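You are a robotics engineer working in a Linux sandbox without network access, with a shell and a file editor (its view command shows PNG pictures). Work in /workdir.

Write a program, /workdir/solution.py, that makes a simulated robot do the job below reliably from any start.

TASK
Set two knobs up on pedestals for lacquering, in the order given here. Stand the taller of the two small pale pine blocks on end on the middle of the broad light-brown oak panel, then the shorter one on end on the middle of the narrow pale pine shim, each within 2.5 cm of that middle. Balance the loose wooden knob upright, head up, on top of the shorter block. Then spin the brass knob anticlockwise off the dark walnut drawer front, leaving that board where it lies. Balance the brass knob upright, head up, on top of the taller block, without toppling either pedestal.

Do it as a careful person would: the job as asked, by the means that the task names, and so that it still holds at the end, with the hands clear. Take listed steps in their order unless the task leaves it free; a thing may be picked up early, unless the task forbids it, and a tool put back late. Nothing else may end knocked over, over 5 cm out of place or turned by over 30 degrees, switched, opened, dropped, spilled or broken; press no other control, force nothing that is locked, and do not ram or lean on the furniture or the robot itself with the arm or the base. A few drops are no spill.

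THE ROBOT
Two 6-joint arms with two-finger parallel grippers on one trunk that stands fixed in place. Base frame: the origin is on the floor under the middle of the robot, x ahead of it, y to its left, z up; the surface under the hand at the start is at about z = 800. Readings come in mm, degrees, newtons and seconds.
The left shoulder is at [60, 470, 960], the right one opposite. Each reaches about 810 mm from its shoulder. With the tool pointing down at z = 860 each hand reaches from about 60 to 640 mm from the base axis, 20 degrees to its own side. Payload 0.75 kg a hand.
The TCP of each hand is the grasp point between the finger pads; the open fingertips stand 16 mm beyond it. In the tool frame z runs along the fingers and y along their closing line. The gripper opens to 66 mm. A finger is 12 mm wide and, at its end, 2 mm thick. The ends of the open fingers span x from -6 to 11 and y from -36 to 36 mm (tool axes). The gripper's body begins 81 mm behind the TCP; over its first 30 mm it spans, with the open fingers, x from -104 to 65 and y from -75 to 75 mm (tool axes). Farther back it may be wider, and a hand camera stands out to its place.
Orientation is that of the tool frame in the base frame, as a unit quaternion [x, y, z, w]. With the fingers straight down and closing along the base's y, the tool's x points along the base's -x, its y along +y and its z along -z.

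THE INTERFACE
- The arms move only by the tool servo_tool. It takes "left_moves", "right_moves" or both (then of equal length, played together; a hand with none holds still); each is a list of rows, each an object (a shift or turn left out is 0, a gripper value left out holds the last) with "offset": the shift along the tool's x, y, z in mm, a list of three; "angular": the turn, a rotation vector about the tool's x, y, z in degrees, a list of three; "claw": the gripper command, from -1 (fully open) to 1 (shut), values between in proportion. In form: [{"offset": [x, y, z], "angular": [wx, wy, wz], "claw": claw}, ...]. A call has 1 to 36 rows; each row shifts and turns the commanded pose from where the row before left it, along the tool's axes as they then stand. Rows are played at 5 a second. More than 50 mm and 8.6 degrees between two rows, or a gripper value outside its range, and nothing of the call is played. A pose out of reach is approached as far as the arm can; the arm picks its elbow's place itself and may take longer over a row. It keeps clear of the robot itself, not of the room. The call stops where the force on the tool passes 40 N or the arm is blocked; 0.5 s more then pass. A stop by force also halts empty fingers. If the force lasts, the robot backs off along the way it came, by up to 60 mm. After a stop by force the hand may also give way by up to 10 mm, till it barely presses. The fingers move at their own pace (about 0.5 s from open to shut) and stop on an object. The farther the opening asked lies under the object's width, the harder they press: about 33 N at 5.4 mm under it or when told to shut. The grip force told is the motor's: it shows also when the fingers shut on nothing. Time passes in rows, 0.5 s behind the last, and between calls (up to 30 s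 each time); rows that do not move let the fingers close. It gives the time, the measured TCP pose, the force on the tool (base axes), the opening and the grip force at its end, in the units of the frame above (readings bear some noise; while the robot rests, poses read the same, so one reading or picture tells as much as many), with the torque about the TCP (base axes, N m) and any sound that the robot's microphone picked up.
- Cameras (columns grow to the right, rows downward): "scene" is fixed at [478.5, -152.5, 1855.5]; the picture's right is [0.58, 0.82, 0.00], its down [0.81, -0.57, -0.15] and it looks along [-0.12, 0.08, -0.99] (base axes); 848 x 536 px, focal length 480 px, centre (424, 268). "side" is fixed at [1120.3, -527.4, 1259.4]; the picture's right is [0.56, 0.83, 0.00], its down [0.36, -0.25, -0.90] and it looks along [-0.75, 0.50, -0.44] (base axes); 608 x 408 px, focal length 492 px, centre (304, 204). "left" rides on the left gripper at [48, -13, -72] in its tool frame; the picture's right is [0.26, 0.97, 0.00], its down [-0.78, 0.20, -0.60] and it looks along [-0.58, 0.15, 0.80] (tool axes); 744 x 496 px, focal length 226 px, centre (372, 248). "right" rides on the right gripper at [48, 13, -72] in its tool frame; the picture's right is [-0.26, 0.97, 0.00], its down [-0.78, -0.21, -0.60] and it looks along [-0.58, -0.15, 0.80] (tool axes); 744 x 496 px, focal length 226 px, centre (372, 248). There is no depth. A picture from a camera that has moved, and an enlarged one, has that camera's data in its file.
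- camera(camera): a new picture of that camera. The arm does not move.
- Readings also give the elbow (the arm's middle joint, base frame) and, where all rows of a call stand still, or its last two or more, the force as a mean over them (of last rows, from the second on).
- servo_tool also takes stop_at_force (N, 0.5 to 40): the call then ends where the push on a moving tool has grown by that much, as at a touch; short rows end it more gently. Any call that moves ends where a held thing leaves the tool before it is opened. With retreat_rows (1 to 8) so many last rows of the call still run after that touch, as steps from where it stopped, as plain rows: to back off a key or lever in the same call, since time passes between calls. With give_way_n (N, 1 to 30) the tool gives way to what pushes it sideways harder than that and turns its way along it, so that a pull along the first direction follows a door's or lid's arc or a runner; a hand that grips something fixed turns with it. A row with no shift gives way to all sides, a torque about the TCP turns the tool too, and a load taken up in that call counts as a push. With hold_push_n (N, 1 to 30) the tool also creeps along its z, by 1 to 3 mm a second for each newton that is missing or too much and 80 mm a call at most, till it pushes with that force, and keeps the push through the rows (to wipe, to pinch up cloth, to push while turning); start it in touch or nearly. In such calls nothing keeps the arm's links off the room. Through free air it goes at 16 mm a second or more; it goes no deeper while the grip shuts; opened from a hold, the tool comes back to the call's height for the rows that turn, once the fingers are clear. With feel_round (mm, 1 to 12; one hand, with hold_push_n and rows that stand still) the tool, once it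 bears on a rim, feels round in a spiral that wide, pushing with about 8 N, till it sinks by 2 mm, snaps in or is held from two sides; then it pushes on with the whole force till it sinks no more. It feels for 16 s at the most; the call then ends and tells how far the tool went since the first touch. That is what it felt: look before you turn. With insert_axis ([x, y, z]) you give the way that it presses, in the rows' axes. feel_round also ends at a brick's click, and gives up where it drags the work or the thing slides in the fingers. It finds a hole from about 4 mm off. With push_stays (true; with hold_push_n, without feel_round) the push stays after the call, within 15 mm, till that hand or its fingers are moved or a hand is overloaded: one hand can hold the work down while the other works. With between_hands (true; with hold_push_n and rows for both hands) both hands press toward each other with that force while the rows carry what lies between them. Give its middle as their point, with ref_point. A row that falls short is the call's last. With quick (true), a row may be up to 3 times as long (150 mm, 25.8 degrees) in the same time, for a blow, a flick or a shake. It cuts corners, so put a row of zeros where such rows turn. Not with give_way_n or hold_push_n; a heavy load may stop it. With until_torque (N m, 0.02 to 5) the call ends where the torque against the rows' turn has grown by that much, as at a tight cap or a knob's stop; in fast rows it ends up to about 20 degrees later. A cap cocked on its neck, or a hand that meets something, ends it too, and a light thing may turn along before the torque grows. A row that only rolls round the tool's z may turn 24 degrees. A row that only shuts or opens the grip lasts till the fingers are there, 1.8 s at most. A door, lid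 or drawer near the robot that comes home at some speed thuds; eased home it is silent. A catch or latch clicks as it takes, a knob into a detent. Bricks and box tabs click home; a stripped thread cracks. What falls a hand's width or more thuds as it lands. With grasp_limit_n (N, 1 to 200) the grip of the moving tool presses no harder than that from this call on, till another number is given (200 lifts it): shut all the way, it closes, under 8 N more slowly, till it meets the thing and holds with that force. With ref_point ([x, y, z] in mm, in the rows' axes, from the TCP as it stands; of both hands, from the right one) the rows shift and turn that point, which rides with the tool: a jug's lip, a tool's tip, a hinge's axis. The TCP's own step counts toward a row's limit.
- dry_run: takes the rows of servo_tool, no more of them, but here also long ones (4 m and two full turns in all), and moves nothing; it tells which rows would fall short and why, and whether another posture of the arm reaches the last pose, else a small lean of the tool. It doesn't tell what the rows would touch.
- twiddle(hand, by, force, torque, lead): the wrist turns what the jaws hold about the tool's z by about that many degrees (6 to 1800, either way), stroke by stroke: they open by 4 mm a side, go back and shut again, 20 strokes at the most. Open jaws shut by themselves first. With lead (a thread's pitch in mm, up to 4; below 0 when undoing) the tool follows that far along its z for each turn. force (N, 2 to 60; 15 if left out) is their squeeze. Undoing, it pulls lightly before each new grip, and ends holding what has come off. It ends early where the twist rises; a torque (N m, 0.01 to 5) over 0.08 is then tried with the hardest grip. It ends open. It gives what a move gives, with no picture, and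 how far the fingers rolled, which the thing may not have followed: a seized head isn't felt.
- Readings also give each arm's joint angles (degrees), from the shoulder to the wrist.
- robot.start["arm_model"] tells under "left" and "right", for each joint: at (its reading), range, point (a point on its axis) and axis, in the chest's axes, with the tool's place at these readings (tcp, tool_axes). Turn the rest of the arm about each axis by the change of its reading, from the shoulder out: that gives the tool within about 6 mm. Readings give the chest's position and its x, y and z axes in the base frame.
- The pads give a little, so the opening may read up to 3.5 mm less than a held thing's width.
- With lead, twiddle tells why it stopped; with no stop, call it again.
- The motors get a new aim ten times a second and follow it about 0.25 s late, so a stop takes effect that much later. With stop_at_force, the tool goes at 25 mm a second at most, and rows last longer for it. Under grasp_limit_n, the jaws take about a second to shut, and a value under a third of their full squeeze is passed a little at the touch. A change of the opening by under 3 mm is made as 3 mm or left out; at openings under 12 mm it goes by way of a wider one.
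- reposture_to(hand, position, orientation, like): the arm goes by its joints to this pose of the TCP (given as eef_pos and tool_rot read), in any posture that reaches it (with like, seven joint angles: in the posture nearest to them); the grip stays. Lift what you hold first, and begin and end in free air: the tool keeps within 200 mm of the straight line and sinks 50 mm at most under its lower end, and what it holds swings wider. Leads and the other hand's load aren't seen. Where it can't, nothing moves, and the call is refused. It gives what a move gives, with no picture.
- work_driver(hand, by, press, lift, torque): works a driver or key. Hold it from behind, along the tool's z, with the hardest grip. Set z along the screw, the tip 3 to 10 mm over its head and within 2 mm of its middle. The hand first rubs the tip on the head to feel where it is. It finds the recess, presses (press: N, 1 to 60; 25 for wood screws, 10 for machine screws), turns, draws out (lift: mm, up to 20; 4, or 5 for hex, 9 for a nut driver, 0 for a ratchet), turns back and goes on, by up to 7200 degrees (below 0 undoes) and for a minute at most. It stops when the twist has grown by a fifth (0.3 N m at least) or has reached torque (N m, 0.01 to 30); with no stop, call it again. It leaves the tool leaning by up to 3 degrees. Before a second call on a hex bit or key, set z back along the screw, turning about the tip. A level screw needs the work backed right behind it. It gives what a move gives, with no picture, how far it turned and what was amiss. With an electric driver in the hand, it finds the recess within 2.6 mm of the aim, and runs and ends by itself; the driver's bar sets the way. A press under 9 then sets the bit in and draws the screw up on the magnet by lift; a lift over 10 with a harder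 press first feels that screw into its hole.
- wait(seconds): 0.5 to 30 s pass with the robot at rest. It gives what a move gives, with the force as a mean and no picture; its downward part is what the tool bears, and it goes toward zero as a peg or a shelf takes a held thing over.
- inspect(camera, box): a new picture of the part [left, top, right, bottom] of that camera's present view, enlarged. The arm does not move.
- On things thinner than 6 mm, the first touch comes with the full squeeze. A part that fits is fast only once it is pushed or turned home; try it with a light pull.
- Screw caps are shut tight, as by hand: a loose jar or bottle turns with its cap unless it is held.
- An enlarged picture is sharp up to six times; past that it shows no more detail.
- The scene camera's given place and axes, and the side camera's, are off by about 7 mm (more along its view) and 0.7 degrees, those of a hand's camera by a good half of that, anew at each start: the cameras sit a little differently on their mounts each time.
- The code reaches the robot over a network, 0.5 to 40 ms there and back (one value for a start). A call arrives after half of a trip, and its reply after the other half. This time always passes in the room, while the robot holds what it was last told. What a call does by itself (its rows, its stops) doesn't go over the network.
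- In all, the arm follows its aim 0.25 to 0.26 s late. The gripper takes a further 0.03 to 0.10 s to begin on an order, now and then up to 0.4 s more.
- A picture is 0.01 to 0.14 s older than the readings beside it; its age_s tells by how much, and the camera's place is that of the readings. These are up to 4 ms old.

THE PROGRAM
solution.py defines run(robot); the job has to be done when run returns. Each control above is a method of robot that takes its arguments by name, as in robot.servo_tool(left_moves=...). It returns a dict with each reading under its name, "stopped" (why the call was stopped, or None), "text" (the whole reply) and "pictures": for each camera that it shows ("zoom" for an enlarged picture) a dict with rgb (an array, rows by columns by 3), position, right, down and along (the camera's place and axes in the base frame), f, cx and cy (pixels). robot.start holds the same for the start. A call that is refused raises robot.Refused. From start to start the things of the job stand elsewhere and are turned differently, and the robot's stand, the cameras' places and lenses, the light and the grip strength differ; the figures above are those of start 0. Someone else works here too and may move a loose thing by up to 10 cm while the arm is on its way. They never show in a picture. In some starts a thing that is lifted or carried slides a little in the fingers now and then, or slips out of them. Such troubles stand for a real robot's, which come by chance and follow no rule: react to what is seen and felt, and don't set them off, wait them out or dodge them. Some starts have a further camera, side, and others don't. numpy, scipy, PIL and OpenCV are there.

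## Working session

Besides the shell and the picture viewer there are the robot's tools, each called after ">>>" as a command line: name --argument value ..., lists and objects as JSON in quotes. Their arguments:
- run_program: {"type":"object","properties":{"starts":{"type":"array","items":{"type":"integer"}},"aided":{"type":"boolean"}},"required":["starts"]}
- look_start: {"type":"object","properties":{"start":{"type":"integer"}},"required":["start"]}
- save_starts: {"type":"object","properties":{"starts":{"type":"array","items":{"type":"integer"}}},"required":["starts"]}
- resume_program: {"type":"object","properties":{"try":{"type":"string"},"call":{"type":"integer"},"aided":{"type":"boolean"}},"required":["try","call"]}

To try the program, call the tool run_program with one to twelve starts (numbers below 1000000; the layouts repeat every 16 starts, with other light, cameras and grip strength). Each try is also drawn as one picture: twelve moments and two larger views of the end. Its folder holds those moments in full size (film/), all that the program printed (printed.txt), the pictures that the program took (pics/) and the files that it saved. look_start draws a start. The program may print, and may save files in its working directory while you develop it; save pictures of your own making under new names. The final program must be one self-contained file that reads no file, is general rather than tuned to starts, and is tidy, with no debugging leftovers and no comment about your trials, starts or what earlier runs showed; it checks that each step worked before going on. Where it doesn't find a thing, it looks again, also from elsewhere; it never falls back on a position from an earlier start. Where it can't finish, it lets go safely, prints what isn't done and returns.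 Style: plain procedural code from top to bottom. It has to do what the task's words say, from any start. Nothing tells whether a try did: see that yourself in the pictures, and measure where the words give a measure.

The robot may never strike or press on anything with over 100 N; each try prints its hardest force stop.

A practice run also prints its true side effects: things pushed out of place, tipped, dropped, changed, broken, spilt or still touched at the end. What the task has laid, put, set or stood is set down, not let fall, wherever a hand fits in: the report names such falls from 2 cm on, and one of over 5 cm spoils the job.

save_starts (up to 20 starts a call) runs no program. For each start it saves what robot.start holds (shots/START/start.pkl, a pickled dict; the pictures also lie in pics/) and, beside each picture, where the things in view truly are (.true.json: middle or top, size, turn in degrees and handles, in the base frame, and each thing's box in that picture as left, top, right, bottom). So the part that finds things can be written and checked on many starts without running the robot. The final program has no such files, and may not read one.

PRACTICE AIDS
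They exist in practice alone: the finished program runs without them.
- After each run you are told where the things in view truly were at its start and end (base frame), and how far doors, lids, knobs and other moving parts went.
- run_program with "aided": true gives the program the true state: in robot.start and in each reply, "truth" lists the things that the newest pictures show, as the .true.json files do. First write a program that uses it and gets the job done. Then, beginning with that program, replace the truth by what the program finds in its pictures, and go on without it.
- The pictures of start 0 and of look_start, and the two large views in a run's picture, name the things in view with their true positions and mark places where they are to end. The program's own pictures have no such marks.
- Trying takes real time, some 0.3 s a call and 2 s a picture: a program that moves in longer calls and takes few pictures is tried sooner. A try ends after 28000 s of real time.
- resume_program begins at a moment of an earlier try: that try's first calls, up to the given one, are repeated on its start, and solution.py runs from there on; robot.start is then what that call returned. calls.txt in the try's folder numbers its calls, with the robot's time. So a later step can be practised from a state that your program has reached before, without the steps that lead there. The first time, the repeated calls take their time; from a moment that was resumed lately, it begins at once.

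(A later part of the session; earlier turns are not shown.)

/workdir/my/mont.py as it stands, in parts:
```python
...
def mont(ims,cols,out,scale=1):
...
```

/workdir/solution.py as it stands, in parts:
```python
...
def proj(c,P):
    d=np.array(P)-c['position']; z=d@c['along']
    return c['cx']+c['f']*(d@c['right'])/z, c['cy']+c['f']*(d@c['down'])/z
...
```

View /workdir/my/a.png

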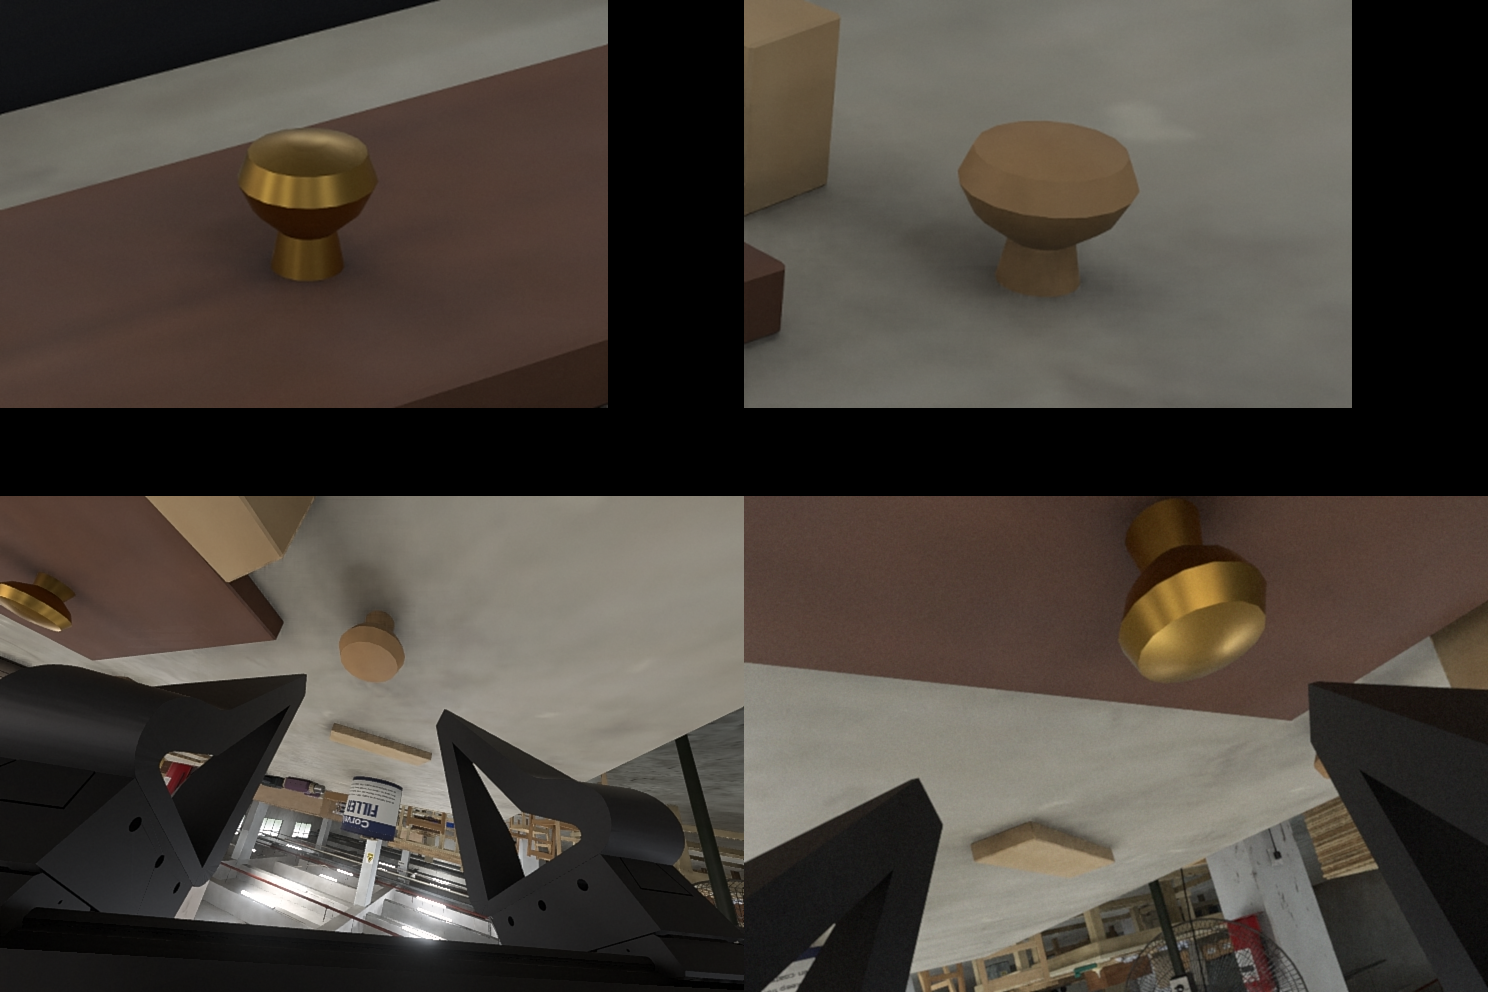

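```bash
cd /workdir; mkdir -p dev; cat > dev/v0.py <<'EOF'
import numpy as np, cv2, pickle, json, glob
from scipy.spatial import ConvexHull
from scipy.spatial.transform import Rotation as Rot
def frame(p=(0,0,0),R=None):
    T=np.eye(4);T[:3,3]=p
    if R is not None:T[:3,:3]=R
    return T
def turn(ax,a): return Rot.from_euler(ax,a,degrees=True).as_matrix()
def apply(T,P): return P@T[:3,:3].T+T[:3,3]
inv=np.linalg.inv
def box(a,b,h): return [np.array([[x*a/2,y*b/2,z] for x in(-1,1) for y in(-1,1) for z in(0,h)])]
def lathe(prof,n=32):
    a=np.arange(n)*2*np.pi/n
    ring=lambda r,z:np.c_[r*np.cos(a),r*np.sin(a),np.full(n,z)]
    return [np.vstack([ring(*p) for p in part]) for part in (prof[:2],prof[1:])]
def solid(parts,sp=1.2):
    planes=[];pts=[];tan=[];n1=[];n2=[]
    for V in parts:
        h=ConvexHull(V);planes.append(np.unique(h.equations.round(6),axis=0))
        for i,nb in enumerate(h.neighbors):
            for k,j in enumerate(nb):
                if j>i and h.equations[i,:3]@h.equations[j,:3]<0.9999:
                    a,b=V[np.delete(h.simplices[i],k)];L=np.linalg.norm(b-a);m=max(1,round(L/sp))
                    for t in (np.arange(m)+.5)/m:
                        pts.append(a+t*(b-a));tan.append((b-a)/m);n1.append(h.equations[i,:3]);n2.append(h.equations[j,:3])
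    return dict(parts=parts,planes=planes,pts=np.array(pts),tan=np.array(tan),n1=np.array(n1),n2=np.array(n2))
SH={'tall':solid(box(35,35,70)),'short':solid(box(35,35,50)),'panel':solid(box(200,140,16)),'shim':solid(box(170,50,14)),'board':solid(box(300,140,20)),
 'oak':solid(lathe([(10.5,0),(8.5,16),(22.8,31),(19.4,40)])),'brass':solid(lathe([(8.6,0),(6.8,13),(16.8,25.5),(14.3,33)]))}
def view(pic):
    R=Rot.from_matrix(np.c_[pic['right'],pic['down'],pic['along']]).as_matrix()
    return dict(T=frame(pic['position'],R),f=pic['f'],c=np.array([pic['cx'],pic['cy']])-0.5,rgb=pic['rgb'],img=cv2.GaussianBlur(pic['rgb'].astype(np.float32),(0,0),0.7))
def project(v,P,T=None):
    C=apply(inv(v['T'] if T is None else T),P);return v['c']+v['f']*C[...,:2]/np.maximum(C[...,2:],1e-3)
def hidden(eye,P,things):
    out=np.zeros(len(P),bool)
    for n,T in things.items():
        Ti=inv(T);e=apply(Ti,eye);Q=apply(Ti,P)
        for pl in SH[n]['planes']:
            a=pl[:,:3]@e+pl[:,3]+0.15;b=Q@pl[:,:3].T+pl[:,3]+0.15
            t=a/(a-b+1e-12)
            lo=np.where(b<a,t,0).max(1);hi=np.where(b>a,t,1).min(1)
            out|=np.maximum(lo,0)<np.minimum(hi,1)
    return out
def outline(v,T,name,things,gap=4):
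    s=SH[name];M=things[name];e=apply(inv(M),T[:3,3]);d=e-s['pts']
    f1=(d*s['n1']).sum(1)>0;f2=(d*s['n2']).sum(1)>0
    k=(f1!=f2)|(f1&f2&((s['n1']*s['n2']).sum(1)<0.8))
    P=apply(M,s['pts'][k]);Q=apply(M,s['pts'][k]+s['tan'][k]*.1);N=apply(M,s['pts'][k]+.1*(s['n1'][k]+s['n2'][k]));rim=(f1!=f2)[k]
    u=project(v,P,T);t=(project(v,Q,T)-u)*10;L=np.linalg.norm(t,axis=1)+1e-9
    n=np.c_[-t[:,1],t[:,0]]/L[:,None];n*=np.sign(((project(v,N,T)-u)*n).sum(1))[:,None]
    H,W=v['rgb'].shape[:2]
    ok=(u>3).all(1)&(u[:,0]<W-4)&(u[:,1]<H-4)
    i=np.flatnonzero(ok);c=np.cumsum(L[i])//gap;i=i[np.diff(c,prepend=0)>0]
    i=i[~hidden(T[:3,3],P[i],things)]
    return P[i],u[i],n[i],rim[i]
def profile(v,u,n,reach):
    s=np.arange(-reach-1,reach+1.01,.5);t=np.c_[-n[:,1],n[:,0]]
    acc=0
    for k in(-2,-1,0,1,2):
        q=(u[:,None]+s[None,:,None]*n[:,None]+k*t[:,None]).astype(np.float32)
        acc=acc+cv2.remap(v['img'],q[...,0],q[...,1],cv2.INTER_LINEAR,borderMode=cv2.BORDER_REPLICATE)/5
    g=(acc[:,4:]-acc[:,:-4])/(acc.mean(1,keepdims=True)+10)
    l=g.mean(2,keepdims=True)
    return s[2:-2],np.sqrt(l[...,0]**2+4*((g-l)**2).sum(2)),acc
def twist(T,x):
    return frame(T[:3,3]+x[:3],Rot.from_rotvec(x[3:]).as_matrix()@T[:3,:3])
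def fit(v,things,sig,names,reaches=(20,12,8,5,3,3,2),mask=None,dbg=None):
    T=v['T'].copy();things=dict(things);keys=list(sig);S=np.concatenate([np.r_[sig[k][:3],np.radians(sig[k][3:])] for k in keys])+1e-9
    X=np.zeros(len(S))
    for reach in reaches:
        J=[];G=[];U=[];NN=[];own=[]
        for nm in names:
            P,u,n,rim=outline(v,T,nm,things)
            if mask is not None and len(P):
                k=~mask[u[:,1].astype(int),u[:,0].astype(int)];P,u,n=P[k],u[k],n[k]
            if not len(P):continue
            s,g,acc=profile(v,u,n,reach*2)
            if mask is not None:
                q=(u[:,None]+s[None,:,None]*n[:,None]).astype(np.float32)
                g=g*(1-cv2.remap(mask.astype(np.uint8),q[...,0],q[...,1],cv2.INTER_NEAREST))
            C=apply(inv(T),P);a=v['f']/C[:,2:]*np.c_[n,-(n*C[:,:2]).sum(1)/C[:,2]]@T[:3,:3].T
            j=np.zeros((len(P),len(S)))
            if 'cam' in keys:i=keys.index('cam')*6;j[:,i:i+6]=-np.c_[a,np.cross(P-T[:3,3],a)]
            if nm in keys:i=keys.index(nm)*6;j[:,i:i+6]=np.c_[a,np.cross(P-things[nm][:3,3],a)]
            J.append(j);G.append(g);U.append(u);NN.append(n);own+=[nm]*len(P)
        J=np.vstack(J)*S;G=np.vstack(G);own=np.array(own)
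        a,b,c=G[:,:-2],G[:,1:-1],G[:,2:]
        pk=np.where((b>=a)&(b>c)&(b>.02)&(a>0)&(c>0),np.minimum(b,.25),0);at=s[1:-1]+.25*(a-c)/np.minimum(a-2*b+c,-1e-9)*(pk>0)
        x=np.zeros(len(S));ii=np.arange(len(J))
        for w in reach*np.array([1,.8,.6,.5,.4]):
            pr=J@x;sc=pk*np.exp(-.5*((at-pr[:,None])/w)**2);k=sc.argmax(1);d=at[ii,k]
            wt=np.minimum(pk[ii,k]/.12,1)**2/(1+((d-pr)/(.5*w))**2)**2/(w*1.5)**2
            Hs=J.T@(J*wt[:,None])+np.eye(len(S));x=np.linalg.solve(Hs,J.T@(wt*d)-X)
        X+=x;dx=(x*S).reshape(-1,6)
        for kk,e in zip(keys,dx):
            if kk=='cam':T=twist(T,e)
            else:things[kk]=twist(things[kk],e)
    res=d-J@x;good=(pk[ii,k]>.03)&(abs(res)<1)
    info={nm:(int((own==nm).sum()),round(float(good[own==nm].mean()),2),round(float(np.median(res[own==nm])),2)) for nm in names if (own==nm).any()}
    if dbg is not None: dbg.update(u=np.vstack(U),n=np.vstack(NN),d=d,res=res,own=own,good=good,pk=pk[ii,k])
    return T,things,info
def draw(v,T,things,col=(0,255,0),im=None):
    im=v['rgb'].copy() if im is None else im
    for nm in things:
        for p in outline(v,T,nm,things)[1]: im[int(round(p[1])),int(round(p[0]))]=col
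    return im
def truth(L):
    o={}
    for t in L:
        n={'oak panel':'panel','pine shim':'shim','large oak knob':'oak','walnut drawer front':'board','brass knob':'brass'}.get(t['name'])
        if t['name']=='pine block':n='tall' if max(t['size'])>60 else 'short'
        if n:o[n]=frame([*t['centre'][:2],t['foot_top_z'][0]],turn('z',t['yaw']))
    return o
def shot(s):
    d=pickle.load(open(f'/workdir/shots/{s}/start.pkl','rb'));L=[]
    for f in glob.glob(f'/workdir/shots/{s}/pics/*.true.json'):L+=json.load(open(f))['things']
    return d,truth(L)
def dark(v):
    i=cv2.GaussianBlur(v['img'],(0,0),1);m=(i.max(2)<60)&(i[...,0]<1.2*i[...,1]+2)
    return cv2.dilate(cv2.morphologyEx(m.astype(np.uint8),cv2.MORPH_OPEN,np.ones((5,5))),np.ones((9,9)))>0
EOF
cat > dev/t1.py <<'EOF'
from v0 import *
import sys; sys.path.insert(0,'/workdir/my'); from mont import mont
np.set_printoptions(suppress=True,precision=1,linewidth=200)
LOG=pickle.load(open('/workdir/runs/002_start0/log.pkl','rb'));d,th=shot(0)
ims=[];last=d
for name,k,r in [('camera',{'camera':'left'},d),('camera',{'camera':'right'},d)]+LOG:
    if name=='servo_tool':last=r
    if name=='camera' and k['camera']!='scene':
        h=k['camera'];v=view(r['pictures'][h])
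        sig={'cam':[10,10,10,4,4,4],**{n:[.3,.3,0,0,0,.3] for n in th}}
        T,t2,info=fit(v,th,sig,list(th),mask=dark(v),reaches=(25,20,15,12,8,5,3,3,2))
        tool=frame(last[h+'_eef_pos'],Rot.from_quat(last[h+'_tool_rot']).as_matrix());E=inv(tool)@T@inv(v['T'])@tool
        print(h,np.array(last[h+'_joint angles']),'toolframe err',E[:3,3],Rot.from_matrix(E[:3,:3]).as_rotvec(degrees=True),[(n,i[1]) for n,i in info.items()])
        ims.append(draw(v,T,t2,im=draw(v,v['T'],th,(255,0,0))))
mont([ims[i] for i in (2,3,5,8)],2,'/workdir/my/a.png')
EOF
cd dev; time python3 t1.py
```

```text
left [51.7 15.6  0.  73.   0.  92.2 51.6] toolframe err [  3.2  -1.7 -16.3] [ 2.2  2.3 -2.2] [('panel', 0.94), ('short', 0.94), ('shim', 0.99), ('oak', 0.9), ('board', 0.77), ('brass', 0.91)]
right [50.1  6.4  0.  81.7 -0.1 92.6 50. ] toolframe err [ 1.  -2.2 -0.7] [-2.7  4.8  3.9] [('tall', 0.91), ('panel', 0.94), ('short', 0.84), ('shim', 0.85), ('oak', 0.36), ('board', 0.7), ('brass', 0.9)]
left [ 32.2  -4.6   0.  125.3   5.1  25.5  -6.8] toolframe err [ -3.4  -0.  -14.2] [ 0.2 -0.1 -3.9] [('panel', 0.57), ('short', 0.79), ('shim', 0.77), ('oak', 0.57), ('board', 0.31), ('brass', 0.24)]
left [ 33.2   6.5   0.  123.8   5.4  15.1  -6.4] toolframe err [ -2.9   2.1 -12.8] [-0.7 -0.1 -4.3] [('short', 0.52), ('shim', 0.79), ('oak', 0.42), ('board', 0.48), ('brass', 0.51)]
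left [ 33.1   7.5   0.  123.    6.   14.8  -7.1] toolframe err [ -2.5   2.5 -13.2] [-0.8 -0.2 -4.2] [('short', 0.49), ('shim', 0.67), ('oak', 0.46), ('board', 0.48), ('brass', 0.42)]
left [28.2 46.4  0.  57.1  1.  37.  -0.7] toolframe err [  2.7  -0.2 -13.7] [-0.6 -1.8 -5.1] [('shim', 0.74)]
left [ 23.2 -18.8   0.  123.7  -0.7  55.3   3.6] toolframe err [-2.3 -3.7 -1.8] [ 0.1 -1.6 -1.2] [('panel', 0.5), ('short', 0.25), ('shim', 0.51), ('oak', 0.18), ('board', 0.2), ('brass', 0.18)]
right [ 55.6   5.8   0.  110.4  -1.1  28.1   1.3] toolframe err [ -1.6 -11.2  -2.6] [-1.5  1.1  8.9] [('panel', 0.71), ('short', 0.59), ('shim', 0.92), ('oak', 0.45), ('board', 0.8), ('brass', 0.76)]
right [ 55.3  16.8   0.  114.3  -6.3   3.4   6.3] toolframe err [ 4.5 -0.6 -1.1] [-0.4 -3.1  2.5] [('short', 0.53), ('shim', 0.31), ('oak', 0.2), ('board', 0.28), ('brass', 0.34)]
right [55.4 42.7  0.  54.7 -0.2 82.3  0.5] toolframe err [ 0.2 -2.9 -1.4] [-5.1  1.   5. ] [('shim', 0.83), ('oak', 0.29), ('board', 0.99), ('brass', 0.94)]
real	0m3.257s
user	0m4.385s
sys	0m0.122s
```

View /workdir/my/a.png

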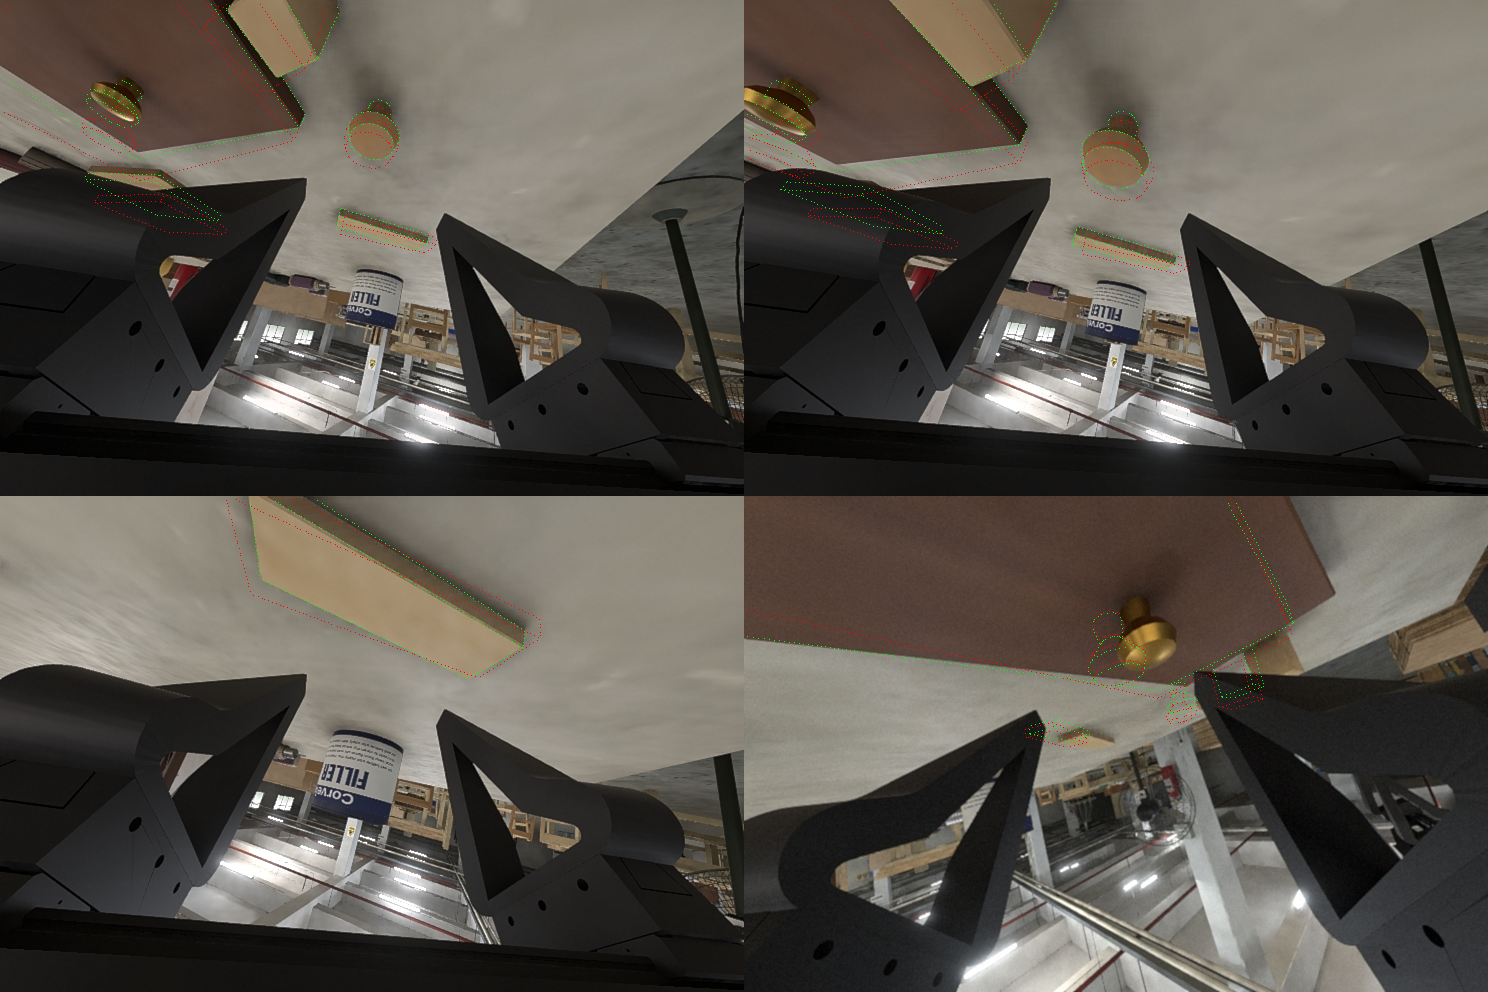

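>>> save_starts --starts '[16,17,18,19,20,21,22,23,24,25,26,27,28,29,30,31,32,33,34,35]'

```text
shots/16: start.pkl, pics/000_scene.true.json, pics/000_right.true.json, pics/000_left.true.json, pics/000_side.true.json
shots/17: start.pkl, pics/000_scene.true.json, pics/000_right.true.json, pics/000_left.true.json, pics/000_side.true.json
shots/18: start.pkl, pics/000_scene.true.json, pics/000_right.true.json, pics/000_left.true.json, pics/000_side.true.json
shots/19: start.pkl, pics/000_scene.true.json, pics/000_right.true.json, pics/000_left.true.json, pics/000_side.true.json
shots/20: start.pkl, pics/000_scene.true.json, pics/000_right.true.json, pics/000_left.true.json, pics/000_side.true.json
shots/21: start.pkl, pics/000_scene.true.json, pics/000_right.true.json, pics/000_left.true.json, pics/000_side.true.json
shots/22: start.pkl, pics/000_scene.true.json, pics/000_right.true.json, pics/000_left.true.json, pics/000_side.true.json
shots/23: start.pkl, pics/000_scene.true.json, pics/000_right.true.json, pics/000_left.true.json, pics/000_side.true.json
shots/24: start.pkl, pics/000_scene.true.json, pics/000_right.true.json, pics/000_left.true.json, pics/000_side.true.json
shots/25: start.pkl, pics/000_scene.true.json, pics/000_right.true.json, pics/000_left.true.json, pics/000_side.true.json
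shots/26: start.pkl, pics/000_scene.true.json, pics/000_right.true.json, pics/000_left.true.json, pics/000_side.true.json
shots/27: start.pkl, pics/000_scene.true.json, pics/000_right.true.json, pics/000_left.true.json, pics/000_side.true.json
shots/28: start.pkl, pics/000_scene.true.json, pics/000_right.true.json, pics/000_left.true.json, pics/000_side.true.json
shots/29: start.pkl, pics/000_scene.true.json, pics/000_right.true.json, pics/000_left.true.json, pics/000_side.true.json
shots/30: start.pkl, pics/000_scene.true.json, pics/000_right.true.json, pics/000_left.true.json, pics/000_side.true.json
shots/31: start.pkl, pics/000_scene.true.json, pics/000_right.true.json, pics/000_left.true.json, pics/000_side.true.json
shots/32: start.pkl, pics/000_scene.true.json, pics/000_right.true.json, pics/000_left.true.json, pics/000_side.true.json
shots/33: start.pkl, pics/000_scene.true.json, pics/000_right.true.json, pics/000_left.true.json, pics/000_side.true.json
shots/34: start.pkl, pics/000_scene.true.json, pics/000_right.true.json, pics/000_left.true.json, pics/000_side.true.json
shots/35: start.pkl, pics/000_scene.true.json, pics/000_right.true.json, pics/000_left.true.json, pics/000_side.true.json
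```

```bash
cd /workdir/dev; cat > t2.py <<'EOF'
from v0 import *
np.set_printoptions(suppress=True,precision=2,linewidth=220)
def fill(v,T,name,M):
    m=np.zeros(v['rgb'].shape[:2],np.uint8)
    for V in SH[name]['parts']: cv2.fillConvexPoly(m,cv2.convexHull(project(v,apply(M,V),T).round().astype(np.int32)),1)
    return m
for s in range(0,36):
    d,th=shot(s);v=view(d['pictures']['scene'])
    sig={'cam':[7,7,10,.7,.7,.7],**{n:[.3,.3,0,0,0,.3] for n in th}}
    T,t2,info=fit(v,th,sig,list(th),mask=dark(v),reaches=(10,8,5,3,2,2,1.5))
    L=np.log(v['img']+4);F=np.dstack([L[...,0]-L[...,1],L[...,1]-L[...,2],L[...,1]])
    g=np.array([[x,y,800] for x in range(260,750,10) for y in range(-450,250,10)]);u=project(v,g,T).astype(int);u=u[(u>0).all(1)&(u<[848,536]).all(1)]
    f=F[u[:,1],u[:,0]];tab=np.median(f[f[:,2]>np.log(70)],axis=0)
    out=[]
    for n in ['tall','short','shim','oak','panel','board','brass']:
        m=cv2.erode(fill(v,T,n,t2[n]),np.ones((3,3)))>0
        out.append(np.median(F[m&~dark(v)],axis=0)-tab)
    print(s,'side' in d['pictures'],(T[:3,3]-v['T'][:3,3]).round(0),round(min(i[1] for i in info.values()),2),tab,*[(o*100).round().astype(int) for o in out])
EOF
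python3 t2.py | tr -s ' '
```

```text
0 True [ 1. 3. 16.] 0.76 [0.01 0.09 4.9 ] [11 17 -1] [13 19 -4] [ 9 15 9] [ 20 24 -20] [ 20 24 -20] [ 27 10 -75] [ 24 63 -52]
1 True [ 3. -0. -7.] 0.57 [0.03 0.09 4.75] [11 17 7] [13 19 -3] [10 15 8] [ 19 24 -22] [ 20 24 -14] [ 27 10 -74] [ 24 68 -53]
2 True [-7. 1. 3.] 0.69 [0.03 0.09 4.93] [11 17 -1] [13 18 0] [10 15 10] [ 19 24 -16] [ 20 23 -19] [ 27 10 -75] [ 25 68 -71]
3 True [ 4. -2. 15.] 0.82 [0.02 0.07 4.91] [11 17 -9] [13 19 -4] [10 15 6] [ 20 24 -22] [ 20 24 -19] [ 27 10 -76] [ 25 66 -55]
4 True [ 1. -1. 3.] 0.84 [0.04 0.12 4.84] [11 17 1] [13 19 -8] [ 9 15 6] [ 20 25 -24] [ 20 24 -19] [ 27 10 -76] [ 25 67 -62]
5 True [-1. 2. 3.] 0.67 [0.02 0.07 4.93] [ 11 17 -10] [13 19 -4] [ 9 15 7] [ 19 23 -20] [ 20 24 -20] [ 27 10 -76] [ 25 66 -67]
6 True [-2. -1. 1.] 0.72 [0.02 0.08 4.88] [11 17 -1] [12 19 -2] [ 9 15 8] [ 20 24 -21] [ 20 24 -20] [ 27 10 -76] [ 24 67 -50]
7 True [-1. 1. -6.] 0.67 [0.02 0.09 4.87] [11 17 5] [13 18 -5] [10 15 7] [ 19 24 -20] [ 20 23 -15] [ 27 10 -75] [ 24 66 -59]
8 True [ 2. 3. 14.] 0.7 [0.05 0.09 4.86] [ 11 17 -14] [13 19 -4] [ 9 15 5] [ 19 24 -23] [ 20 24 -17] [ 27 9 -75] [ 24 65 -46]
9 True [ 2. -4. -6.] 0.76 [0.01 0.09 4.77] [11 17 5] [ 13 19 -13] [10 15 7] [ 19 24 -21] [ 20 23 -17] [ 27 10 -77] [ 24 62 -50]
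10 True [ 4. 2. -3.] 0.76 [0.02 0.09 4.81] [11 17 0] [13 19 -5] [10 15 9] [ 20 24 -20] [ 20 24 -19] [ 27 10 -77] [ 25 66 -61]
11 True [0. 2. 3.] 0.85 [0.03 0.1 4.86] [11 17 -2] [ 14 19 -10] [ 9 15 6] [ 19 25 -26] [ 20 24 -18] [ 27 10 -79] [ 24 66 -53]
12 True [-1. 3. -5.] 0.75 [0.04 0.09 5.07] [11 16 2] [13 19 -6] [10 15 7] [ 19 23 -17] [ 20 23 -15] [ 27 10 -73] [ 23 62 -63]
13 True [-2. -0. -2.] 0.79 [0.02 0.09 4.87] [11 17 -3] [13 18 -4] [ 9 15 9] [ 19 24 -20] [ 20 23 -18] [ 26 10 -76] [ 25 69 -54]
14 True [ 4. -1. 6.] 0.54 [0.05 0.09 4.93] [11 17 -9] [13 19 -8] [ 9 15 3] [ 19 24 -26] [ 20 24 -19] [ 27 10 -81] [ 24 65 -57]
15 True [ 2. -3. 1.] 0.83 [-0.01 0.07 4.92] [ 11 17 -12] [13 19 -3] [10 16 7] [ 19 24 -20] [ 20 24 -20] [ 27 10 -75] [ 25 67 -68]
16 True [3. 3. 1.] 0.55 [0.04 0.07 4.87] [11 17 1] [14 19 -8] [ 9 15 7] [ 20 24 -23] [ 20 24 -19] [ 27 10 -77] [ 24 62 -46]
17 True [ 5. -1. 1.] 0.69 [0.03 0.11 4.78] [11 17 5] [13 18 -6] [10 15 7] [ 19 23 -20] [ 20 24 -18] [ 27 10 -75] [ 23 63 -54]
18 True [ 1. -2. -0.] 0.65 [0.05 0.1 4.89] [11 16 0] [13 19 -3] [ 9 15 9] [ 19 24 -18] [ 20 23 -18] [ 27 10 -75] [ 24 64 -49]
19 True [-1. 1. -6.] 0.77 [-0.01 0.06 4.77] [12 17 0] [14 19 -2] [10 15 7] [ 20 24 -22] [ 20 24 -20] [ 27 10 -77] [ 23 66 -50]
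20 True [ 5. -0. 15.] 0.83 [0.03 0.1 4.82] [10 17 -3] [13 19 -5] [10 15 8] [ 20 24 -22] [ 20 24 -20] [ 27 10 -76] [ 25 70 -56]
21 True [-1. 1. 0.] 0.77 [-0. 0.05 4.9 ] [11 17 -8] [13 18 -4] [ 9 15 8] [ 20 24 -23] [ 20 23 -20] [ 27 9 -76] [ 25 63 -58]
22 True [8. 5. 8.] 0.78 [0.04 0.08 4.78] [11 17 -9] [13 18 -2] [10 15 10] [ 19 24 -20] [ 20 24 -17] [ 27 10 -75] [ 26 69 -55]
23 True [ -0. 0. -17.] 0.7 [-0.03 0.02 4.91] [11 17 2] [13 19 -3] [10 15 8] [ 19 24 -17] [ 20 23 -19] [ 27 9 -75] [ 24 65 -56]
24 True [ 1. 2. 10.] 0.82 [-0.01 0.07 4.68] [12 18 -1] [13 19 -3] [10 15 9] [ 20 25 -20] [ 21 25 -19] [ 28 10 -77] [ 25 71 -60]
25 True [-0. 4. 8.] 0.52 [0.01 0.08 4.84] [ 11 17 -11] [12 18 -4] [10 15 3] [ 19 24 -23] [ 20 23 -17] [ 27 10 -77] [ 25 67 -57]
26 True [ -5. -7. -11.] 0.69 [0.02 0.08 4.88] [11 17 -1] [13 19 -4] [10 15 7] [ 20 24 -22] [ 20 24 -20] [ 27 10 -77] [ 25 68 -54]
27 True [1. 2. 0.] 0.58 [0.03 0.09 4.86] [11 17 -1] [13 18 -4] [ 9 15 6] [ 19 24 -21] [ 20 24 -21] [ 27 10 -76] [ 24 64 -49]
28 True [-5. 6. 15.] 0.66 [0.06 0.1 4.83] [11 17 -8] [13 19 -4] [10 15 6] [ 19 24 -22] [ 20 24 -16] [ 27 10 -76] [ 25 68 -52]
29 True [-2. -1. 0.] 0.5 [0.04 0.1 4.8 ] [11 17 2] [13 18 -5] [10 15 6] [ 19 23 -24] [ 20 24 -19] [ 27 10 -78] [ 25 69 -58]
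30 True [-1. -1. -3.] 0.64 [0.02 0.1 4.89] [11 17 -1] [ 13 19 -16] [ 9 15 7] [ 19 24 -21] [ 20 24 -19] [ 27 10 -78] [-9223372036854775808 -9223372036854775808 -9223372036854775808]
31 True [ 3. -1. 5.] 0.89 [0.04 0.09 4.8 ] [ 11 17 -14] [13 19 -3] [10 16 7] [ 20 24 -20] [ 20 24 -20] [ 27 10 -77] [ 24 68 -63]
32 True [2. 2. 9.] 0.72 [0. 0.1 4.8] [11 17 -3] [14 19 -8] [ 9 15 7] [ 19 24 -19] [ 20 24 -19] [ 27 10 -74] [ 24 68 -55]
33 True [-3. 1. -4.] 0.75 [0.07 0.09 4.73] [11 17 6] [13 18 -4] [10 15 7] [ 19 24 -18] [ 20 23 -17] [ 28 10 -76] [ 24 66 -52]
34 True [1. 1. 2.] 0.63 [0.03 0.12 4.89] [11 17 -2] [13 19 -4] [ 9 15 10] [ 19 24 -20] [ 20 24 -16] [ 27 10 -74] [ 25 65 -52]
35 True [ 2. -1. -3.] 0.62 [-0.01 0.06 4.87] [11 17 -2] [13 19 -3] [10 15 6] [ 19 24 -23] [ 20 23 -21] [ 27 10 -77] [ 24 65 -53]
numpy/_core/fromnumeric.py:3860: RuntimeWarning: Mean of empty slice.
  return _methods._mean(a, axis=axis, dtype=dtype,
numpy/_core/_methods.py:136: RuntimeWarning: invalid value encountered in divide
  ret = um.true_divide(
/workdir/dev/t2.py:18: RuntimeWarning: invalid value encountered in cast
  print(s,'side' in d['pictures'],(T[:3,3]-v['T'][:3,3]).round(0),round(min(i[1] for i in info.values()),2),tab,*[(o*100).round().astype(int) for o in out])
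```

```bash
cd /workdir/dev; cat > v1.py <<'EOF'
from v0 import *
import sys; sys.path.insert(0,'/workdir/my'); from mont import mont
TINTS=[(0,0,0),(0,-.06,-.14),(0,0,-.07),(1,.11,.17),(1,.13,.23),(2,.20,.24),(3,.27,.10),(4,.15,.42),(4,.25,.66),(4,.5,.7)]
MAT=dict(tall=1,short=1,shim=1,oak=2,panel=2,board=3,brass=4)
def chroma(img):
    L=np.log(img+4);return np.dstack([L[...,0]-L[...,1],L[...,1]-L[...,2]])
def prep(v):
    sm=cv2.GaussianBlur(v['img'],(0,0),1.0);ch=chroma(sm)
    f=ch[sm[...,1]>70][::7];tab=np.array([.02,.08])
    for r in(.1,.05,.03):tab=np.median(f[np.linalg.norm(f-tab,axis=1)<r],axis=0)
    v['tab']=tab;t=np.array(TINTS,np.float32);ch=(ch-tab).astype(np.float32)
    v['mat']=t[np.argmin([((ch-c[1:])**2).sum(2) for c in t],axis=0),0].astype(np.uint8)
    L=np.log(sm+10);l=L.mean(2,keepdims=True);F=np.dstack([l,2*(L-l)])
    gx=cv2.Sobel(F,-1,1,0)/4;gy=cv2.Sobel(F,-1,0,1)/4
    xx,yy,xy=(gx*gx).sum(2),(gy*gy).sum(2),(gx*gy).sum(2)
    ang=.5*np.arctan2(2*xy,xx-yy);mag=np.sqrt(np.hypot(xx-yy,2*xy))
    e=cv2.Canny((mag*np.cos(ang)*1000).astype(np.int16),(mag*np.sin(ang)*1000).astype(np.int16),30,60,L2gradient=True)>0
    y,x=np.nonzero(e);a=np.r_[ang[y,x],ang[y,x]+np.pi];y=np.r_[y,y];x=np.r_[x,x];H,W=e.shape
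    ins=[v['mat'][np.clip(np.round(y-k*np.sin(a)),0,H-1).astype(int),np.clip(np.round(x-k*np.cos(a)),0,W-1).astype(int)] for k in(2.5,4)]
    D=np.zeros((5,16,H,W),np.uint8)
    for m in range(1,5):
        for o in range(16):
            k=(ins[0]==m)&(ins[1]==m)&(np.cos(a-o*np.pi/8)>np.cos(.4));z=np.ones((H,W),np.uint8);z[y[k],x[k]]=0
            D[m,o]=np.minimum(cv2.distanceTransform(z,cv2.DIST_L2,3)*2,254)
    v['D']=D;v['e']=e
def coarse(v,things,sig,blind,n=1500,ws=(20,14,10,7,5,3,2)):
    rng=np.random.default_rng(0);P=[];M=[];O=[];Wt=[]
    big=dict(v,c=v['c']+40,rgb=np.zeros((v['rgb'].shape[0]+80,v['rgb'].shape[1]+80,1),np.uint8))
    for nm in things:
        p,u,nn,rim=outline(big,v['T'],nm,things);k=np.flatnonzero(rim)
        if len(k)<4:continue
        w=np.sqrt(len(k));k=k[np.linspace(0,len(k)-1,min(len(k),40)).astype(int)]
        P.append(p[k]);M+=[MAT[nm]]*len(k);O.append(np.round(np.arctan2(nn[k,1],nn[k,0])*8/np.pi).astype(int)%16);Wt+=[w/len(k)]*len(k)
    P=np.vstack(P);O=np.concatenate(O);M=np.array(M);Wt=np.array(Wt)/np.sum(Wt);S=np.r_[sig[:3],np.radians(sig[3:])]
    X=rng.normal(size=(n*2,6));H,W=v['mat'].shape;T=v['T']
    for w in ws:
        R=Rot.from_rotvec(X[:,3:]*S[3:]).as_matrix()@T[:3,:3];C=(P[None]-(T[:3,3]+X[:,:3]*S[:3])[:,None])@R
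        u=(v['c']+.5+v['f']*C[...,:2]/np.maximum(C[...,2:],1)).astype(int);x=np.clip(u[...,0],0,W-1);y=np.clip(u[...,1],0,H-1)
        sc=1/(1+(v['D'][M,O,y,x]/(2*w))**2);sc[(x!=u[...,0])|(y!=u[...,1])|blind[y,x]]=.45
        sc=sc@Wt-.003*(X**2).sum(1);E=X[np.argsort(-sc)[:60]]
        X=np.vstack([E,E[rng.integers(60,size=n)]+.6*(E[rng.integers(60,size=n)]-E[rng.integers(60,size=n)])+.03*rng.normal(size=(n,6))])
    return twist(T,E[0]*S),sc.max()
PAL=np.array([[90,90,90],[255,255,150],[230,140,60],[130,30,30],[0,200,255]],np.uint8)
EOF
cat > t3.py <<'EOF'
from v1 import *
import time
np.set_printoptions(suppress=True,precision=1,linewidth=200)
LOG=pickle.load(open('/workdir/runs/002_start0/log.pkl','rb'));d,th=shot(0)
ims=[];last=d;cl=[]
for name,k,r in [('camera',{'camera':'left'},d),('camera',{'camera':'right'},d)]+LOG:
    if name=='servo_tool':last=r
    if name=='camera' and k['camera']!='scene':
        h=k['camera'];v=view(r['pictures'][h]);t0=time.time();prep(v);t1=time.time()
        T0,sc=coarse(v,th,[10,10,10,4,4,4],dark(v));t2_=time.time()
        sig={'cam':[10,10,10,4,4,4],**{n:[.3,.3,0,0,0,.3] for n in th}}
        T,t2,info=fit(dict(v,T=T0),th,sig,list(th),mask=dark(v),reaches=(8,5,3,3,2))
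        tool=frame(last[h+'_eef_pos'],Rot.from_quat(last[h+'_tool_rot']).as_matrix());E=inv(tool)@T@inv(v['T'])@tool
        print(h,round(sc,2),round(t1-t0,2),round(t2_-t1,2),'toolframe err',E[:3,3],Rot.from_matrix(E[:3,:3]).as_rotvec(degrees=True),[(n,i[1]) for n,i in info.items()])
        ims.append(draw(v,T,t2,im=draw(v,T0,th,(255,0,0))));c=PAL[v['mat']];c[v['e']]=0;cl.append(c)
mont([ims[2],cl[2],ims[8],cl[8]],2,'/workdir/my/a.png')
EOF
python3 t3.py
```

```text
left 0.84 0.34 0.16 toolframe err [  2.8  -2.  -16.8] [ 2.1  2.4 -2.2] [('panel', 0.94), ('short', 0.9), ('shim', 0.99), ('oak', 0.92), ('board', 0.8), ('brass', 0.88)]
right 0.78 0.29 0.18 toolframe err [ 0.9 -2.2 -0.7] [-2.7  4.8  3.9] [('tall', 0.92), ('panel', 0.94), ('short', 0.83), ('shim', 0.89), ('oak', 0.36), ('board', 0.7), ('brass', 0.9)]
left 0.73 0.28 0.15 toolframe err [ -1.6   3.5 -17.3] [ 1.1 -0.3 -5.1] [('panel', 0.96), ('short', 0.52), ('shim', 0.91), ('oak', 0.25), ('board', 0.87), ('brass', 0.69)]
left 0.66 0.28 0.16 toolframe err [ -0.6   5.3 -14.8] [ 1.1 -0.6 -5.3] [('short', 0.41), ('shim', 0.99), ('oak', 0.22), ('board', 0.59), ('brass', 0.73)]
left 0.66 0.28 0.16 toolframe err [ -0.4   5.6 -14.5] [ 1.  -0.7 -5.3] [('panel', 0.0), ('short', 0.38), ('shim', 1.0), ('oak', 0.22), ('board', 0.62), ('brass', 0.71)]
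left 0.81 0.28 0.05 toolframe err [  4.3   5.1 -15.7] [ 1.8 -2.3 -4.7] [('shim', 1.0)]
left 0.72 0.28 0.16 toolframe err [  0.8  -0.6 -17.2] [ 2.5 -0.1 -4.2] [('panel', 0.85), ('short', 0.93), ('shim', 0.98), ('oak', 0.31), ('board', 0.8), ('brass', 0.5)]
right 0.79 0.29 0.14 toolframe err [ -1.8 -11.2  -2.7] [-1.5  1.1  8.9] [('panel', 0.69), ('short', 0.59), ('shim', 0.92), ('oak', 0.52), ('board', 0.78), ('brass', 0.76)]
right 0.74 0.31 0.12 toolframe err [ -1.9 -18.8  -0.8] [1.  1.  9.2] [('short', 0.49), ('shim', 0.9), ('oak', 0.0), ('board', 0.78), ('brass', 0.61)]
right 0.74 0.29 0.16 toolframe err [ 0.2 -3.  -1.4] [-5.1  1.   5. ] [('shim', 0.83), ('oak', 0.31), ('board', 0.99), ('brass', 0.96)]/workdir/dev/v1.py:24: RuntimeWarning: overflow encountered in multiply
  D[m,o]=np.minimum(cv2.distanceTransform(z,cv2.DIST_L2,3)*2,254)
```

View /workdir/my/a.png

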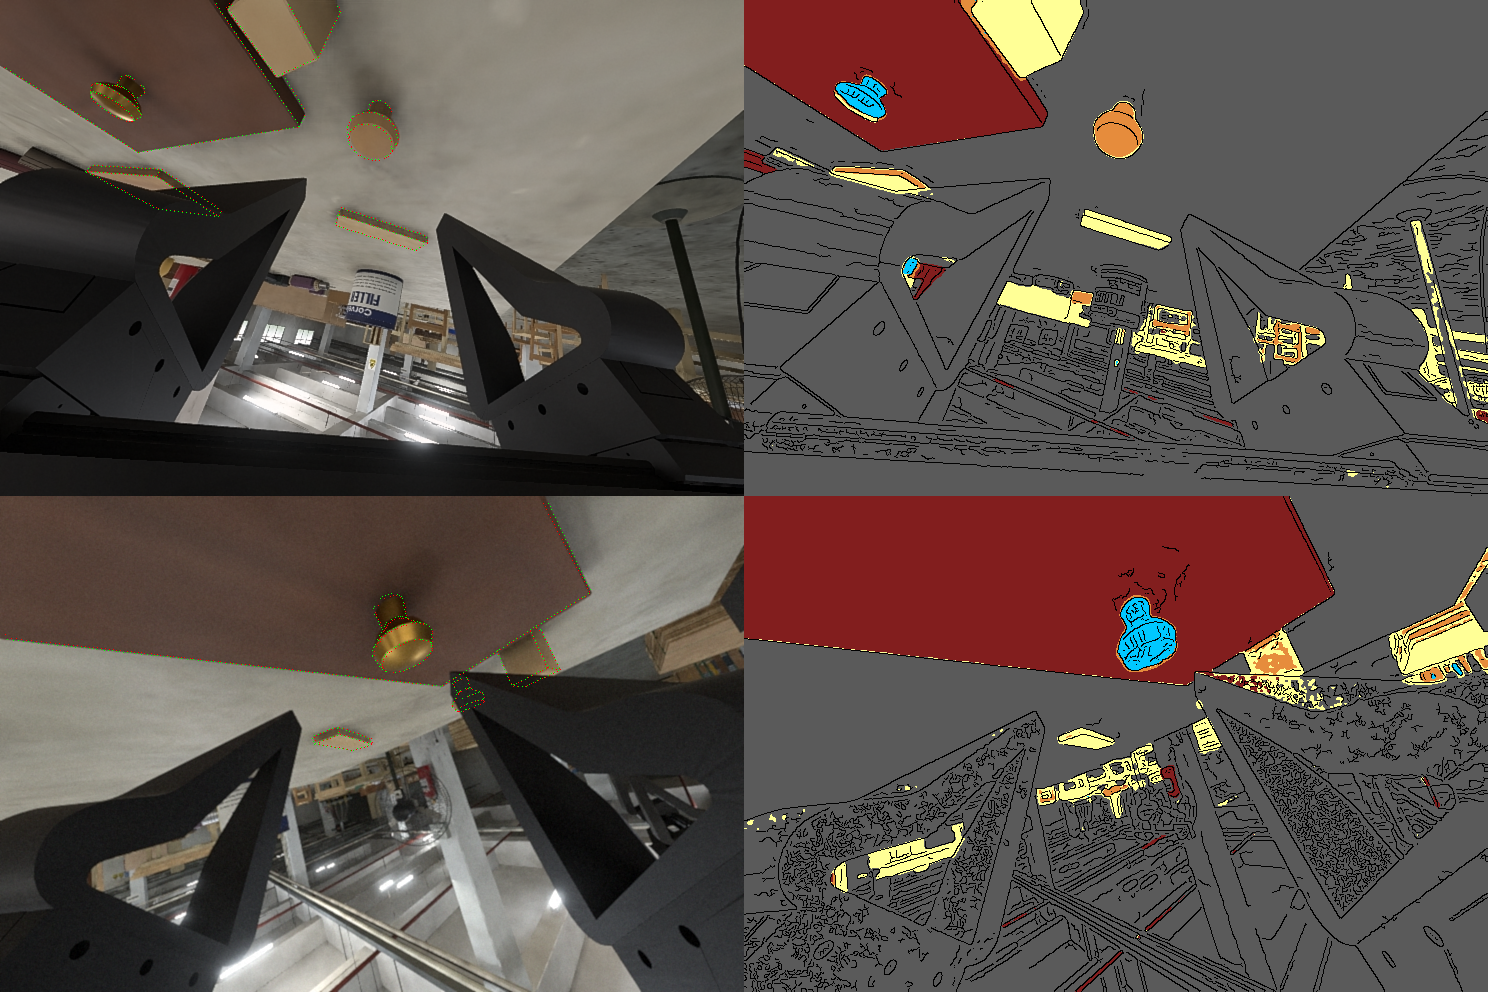

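```bash
cd /workdir/dev; cat > t4.py <<'EOF'
from v1 import *
import warnings; warnings.simplefilter('ignore')
from scipy.optimize import least_squares
np.set_printoptions(suppress=True,precision=2,linewidth=200)
# finger outline, tool frame
def segs(g):
    xa,xb,xc,th,yd,xd,zt=g;o=[]
    for s in(1,-1):
        o+=[((xa,33*s,zt),(xb,33*s,zt)),((xb,33*s,zt),(xc,33*s,-30)),((xa,(33+th)*s,zt),(xd,yd*s,-15))]
    return np.array(o)
g0=np.array([4,-4,-12,2,48,12,16.])
data=[]
for s in range(36):
    d,th=shot(s)
    for h in('left','right'):
        v=view(d['pictures'][h]);tool=frame(d[h+'_eef_pos'],Rot.from_quat(d[h+'_tool_rot']).as_matrix());v['T']=inv(tool)@v['T']
        v['L']=np.log(v['img'].mean(2)+10);v['h']=h;v['s']=s;v['gap']=d[h+'_finger_gap'];del v['img'];data.append(v)
print(data[0]['T'],data[1]['T'],np.std([v['T'] for v in data[::2]],axis=0))
# tip corners by dark mask
res=[]
for v in data:
    m=(cv2.GaussianBlur(v['L'],(0,0),.7)<np.log(58)).astype(np.uint8);m=cv2.morphologyEx(m,cv2.MORPH_OPEN,np.ones((3,3)))
    v['m']=m
ims=[]
for v in data[:12]:
    im=v['rgb'].copy()
    for a,b in project(v,segs(g0)):cv2.line(im,tuple(a.round().astype(int)),tuple(b.round().astype(int)),(255,0,0),1)
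    ims.append(cv2.convertScaleAbs(im[130:400,180:560],alpha=1.6))
mont(ims,4,'/workdir/my/a.png')
pickle.dump(data,open('fing.pkl','wb'))
EOF
python3 t4.py
```

```text
[[  0.26  -0.78  -0.57  48.13]
 [  0.97   0.2    0.15 -12.78]
 [ -0.    -0.6    0.8  -71.54]
 [  0.     0.     0.     1.  ]] [[ -0.26  -0.78  -0.58  48.24]
 [  0.97  -0.21  -0.15  12.37]
 [ -0.    -0.6    0.8  -72.84]
 [  0.     0.     0.     1.  ]] [[0.   0.   0.   0.32]
 [0.   0.   0.   0.3 ]
 [0.   0.   0.   0.23]
 [0.   0.   0.   0.  ]]
```

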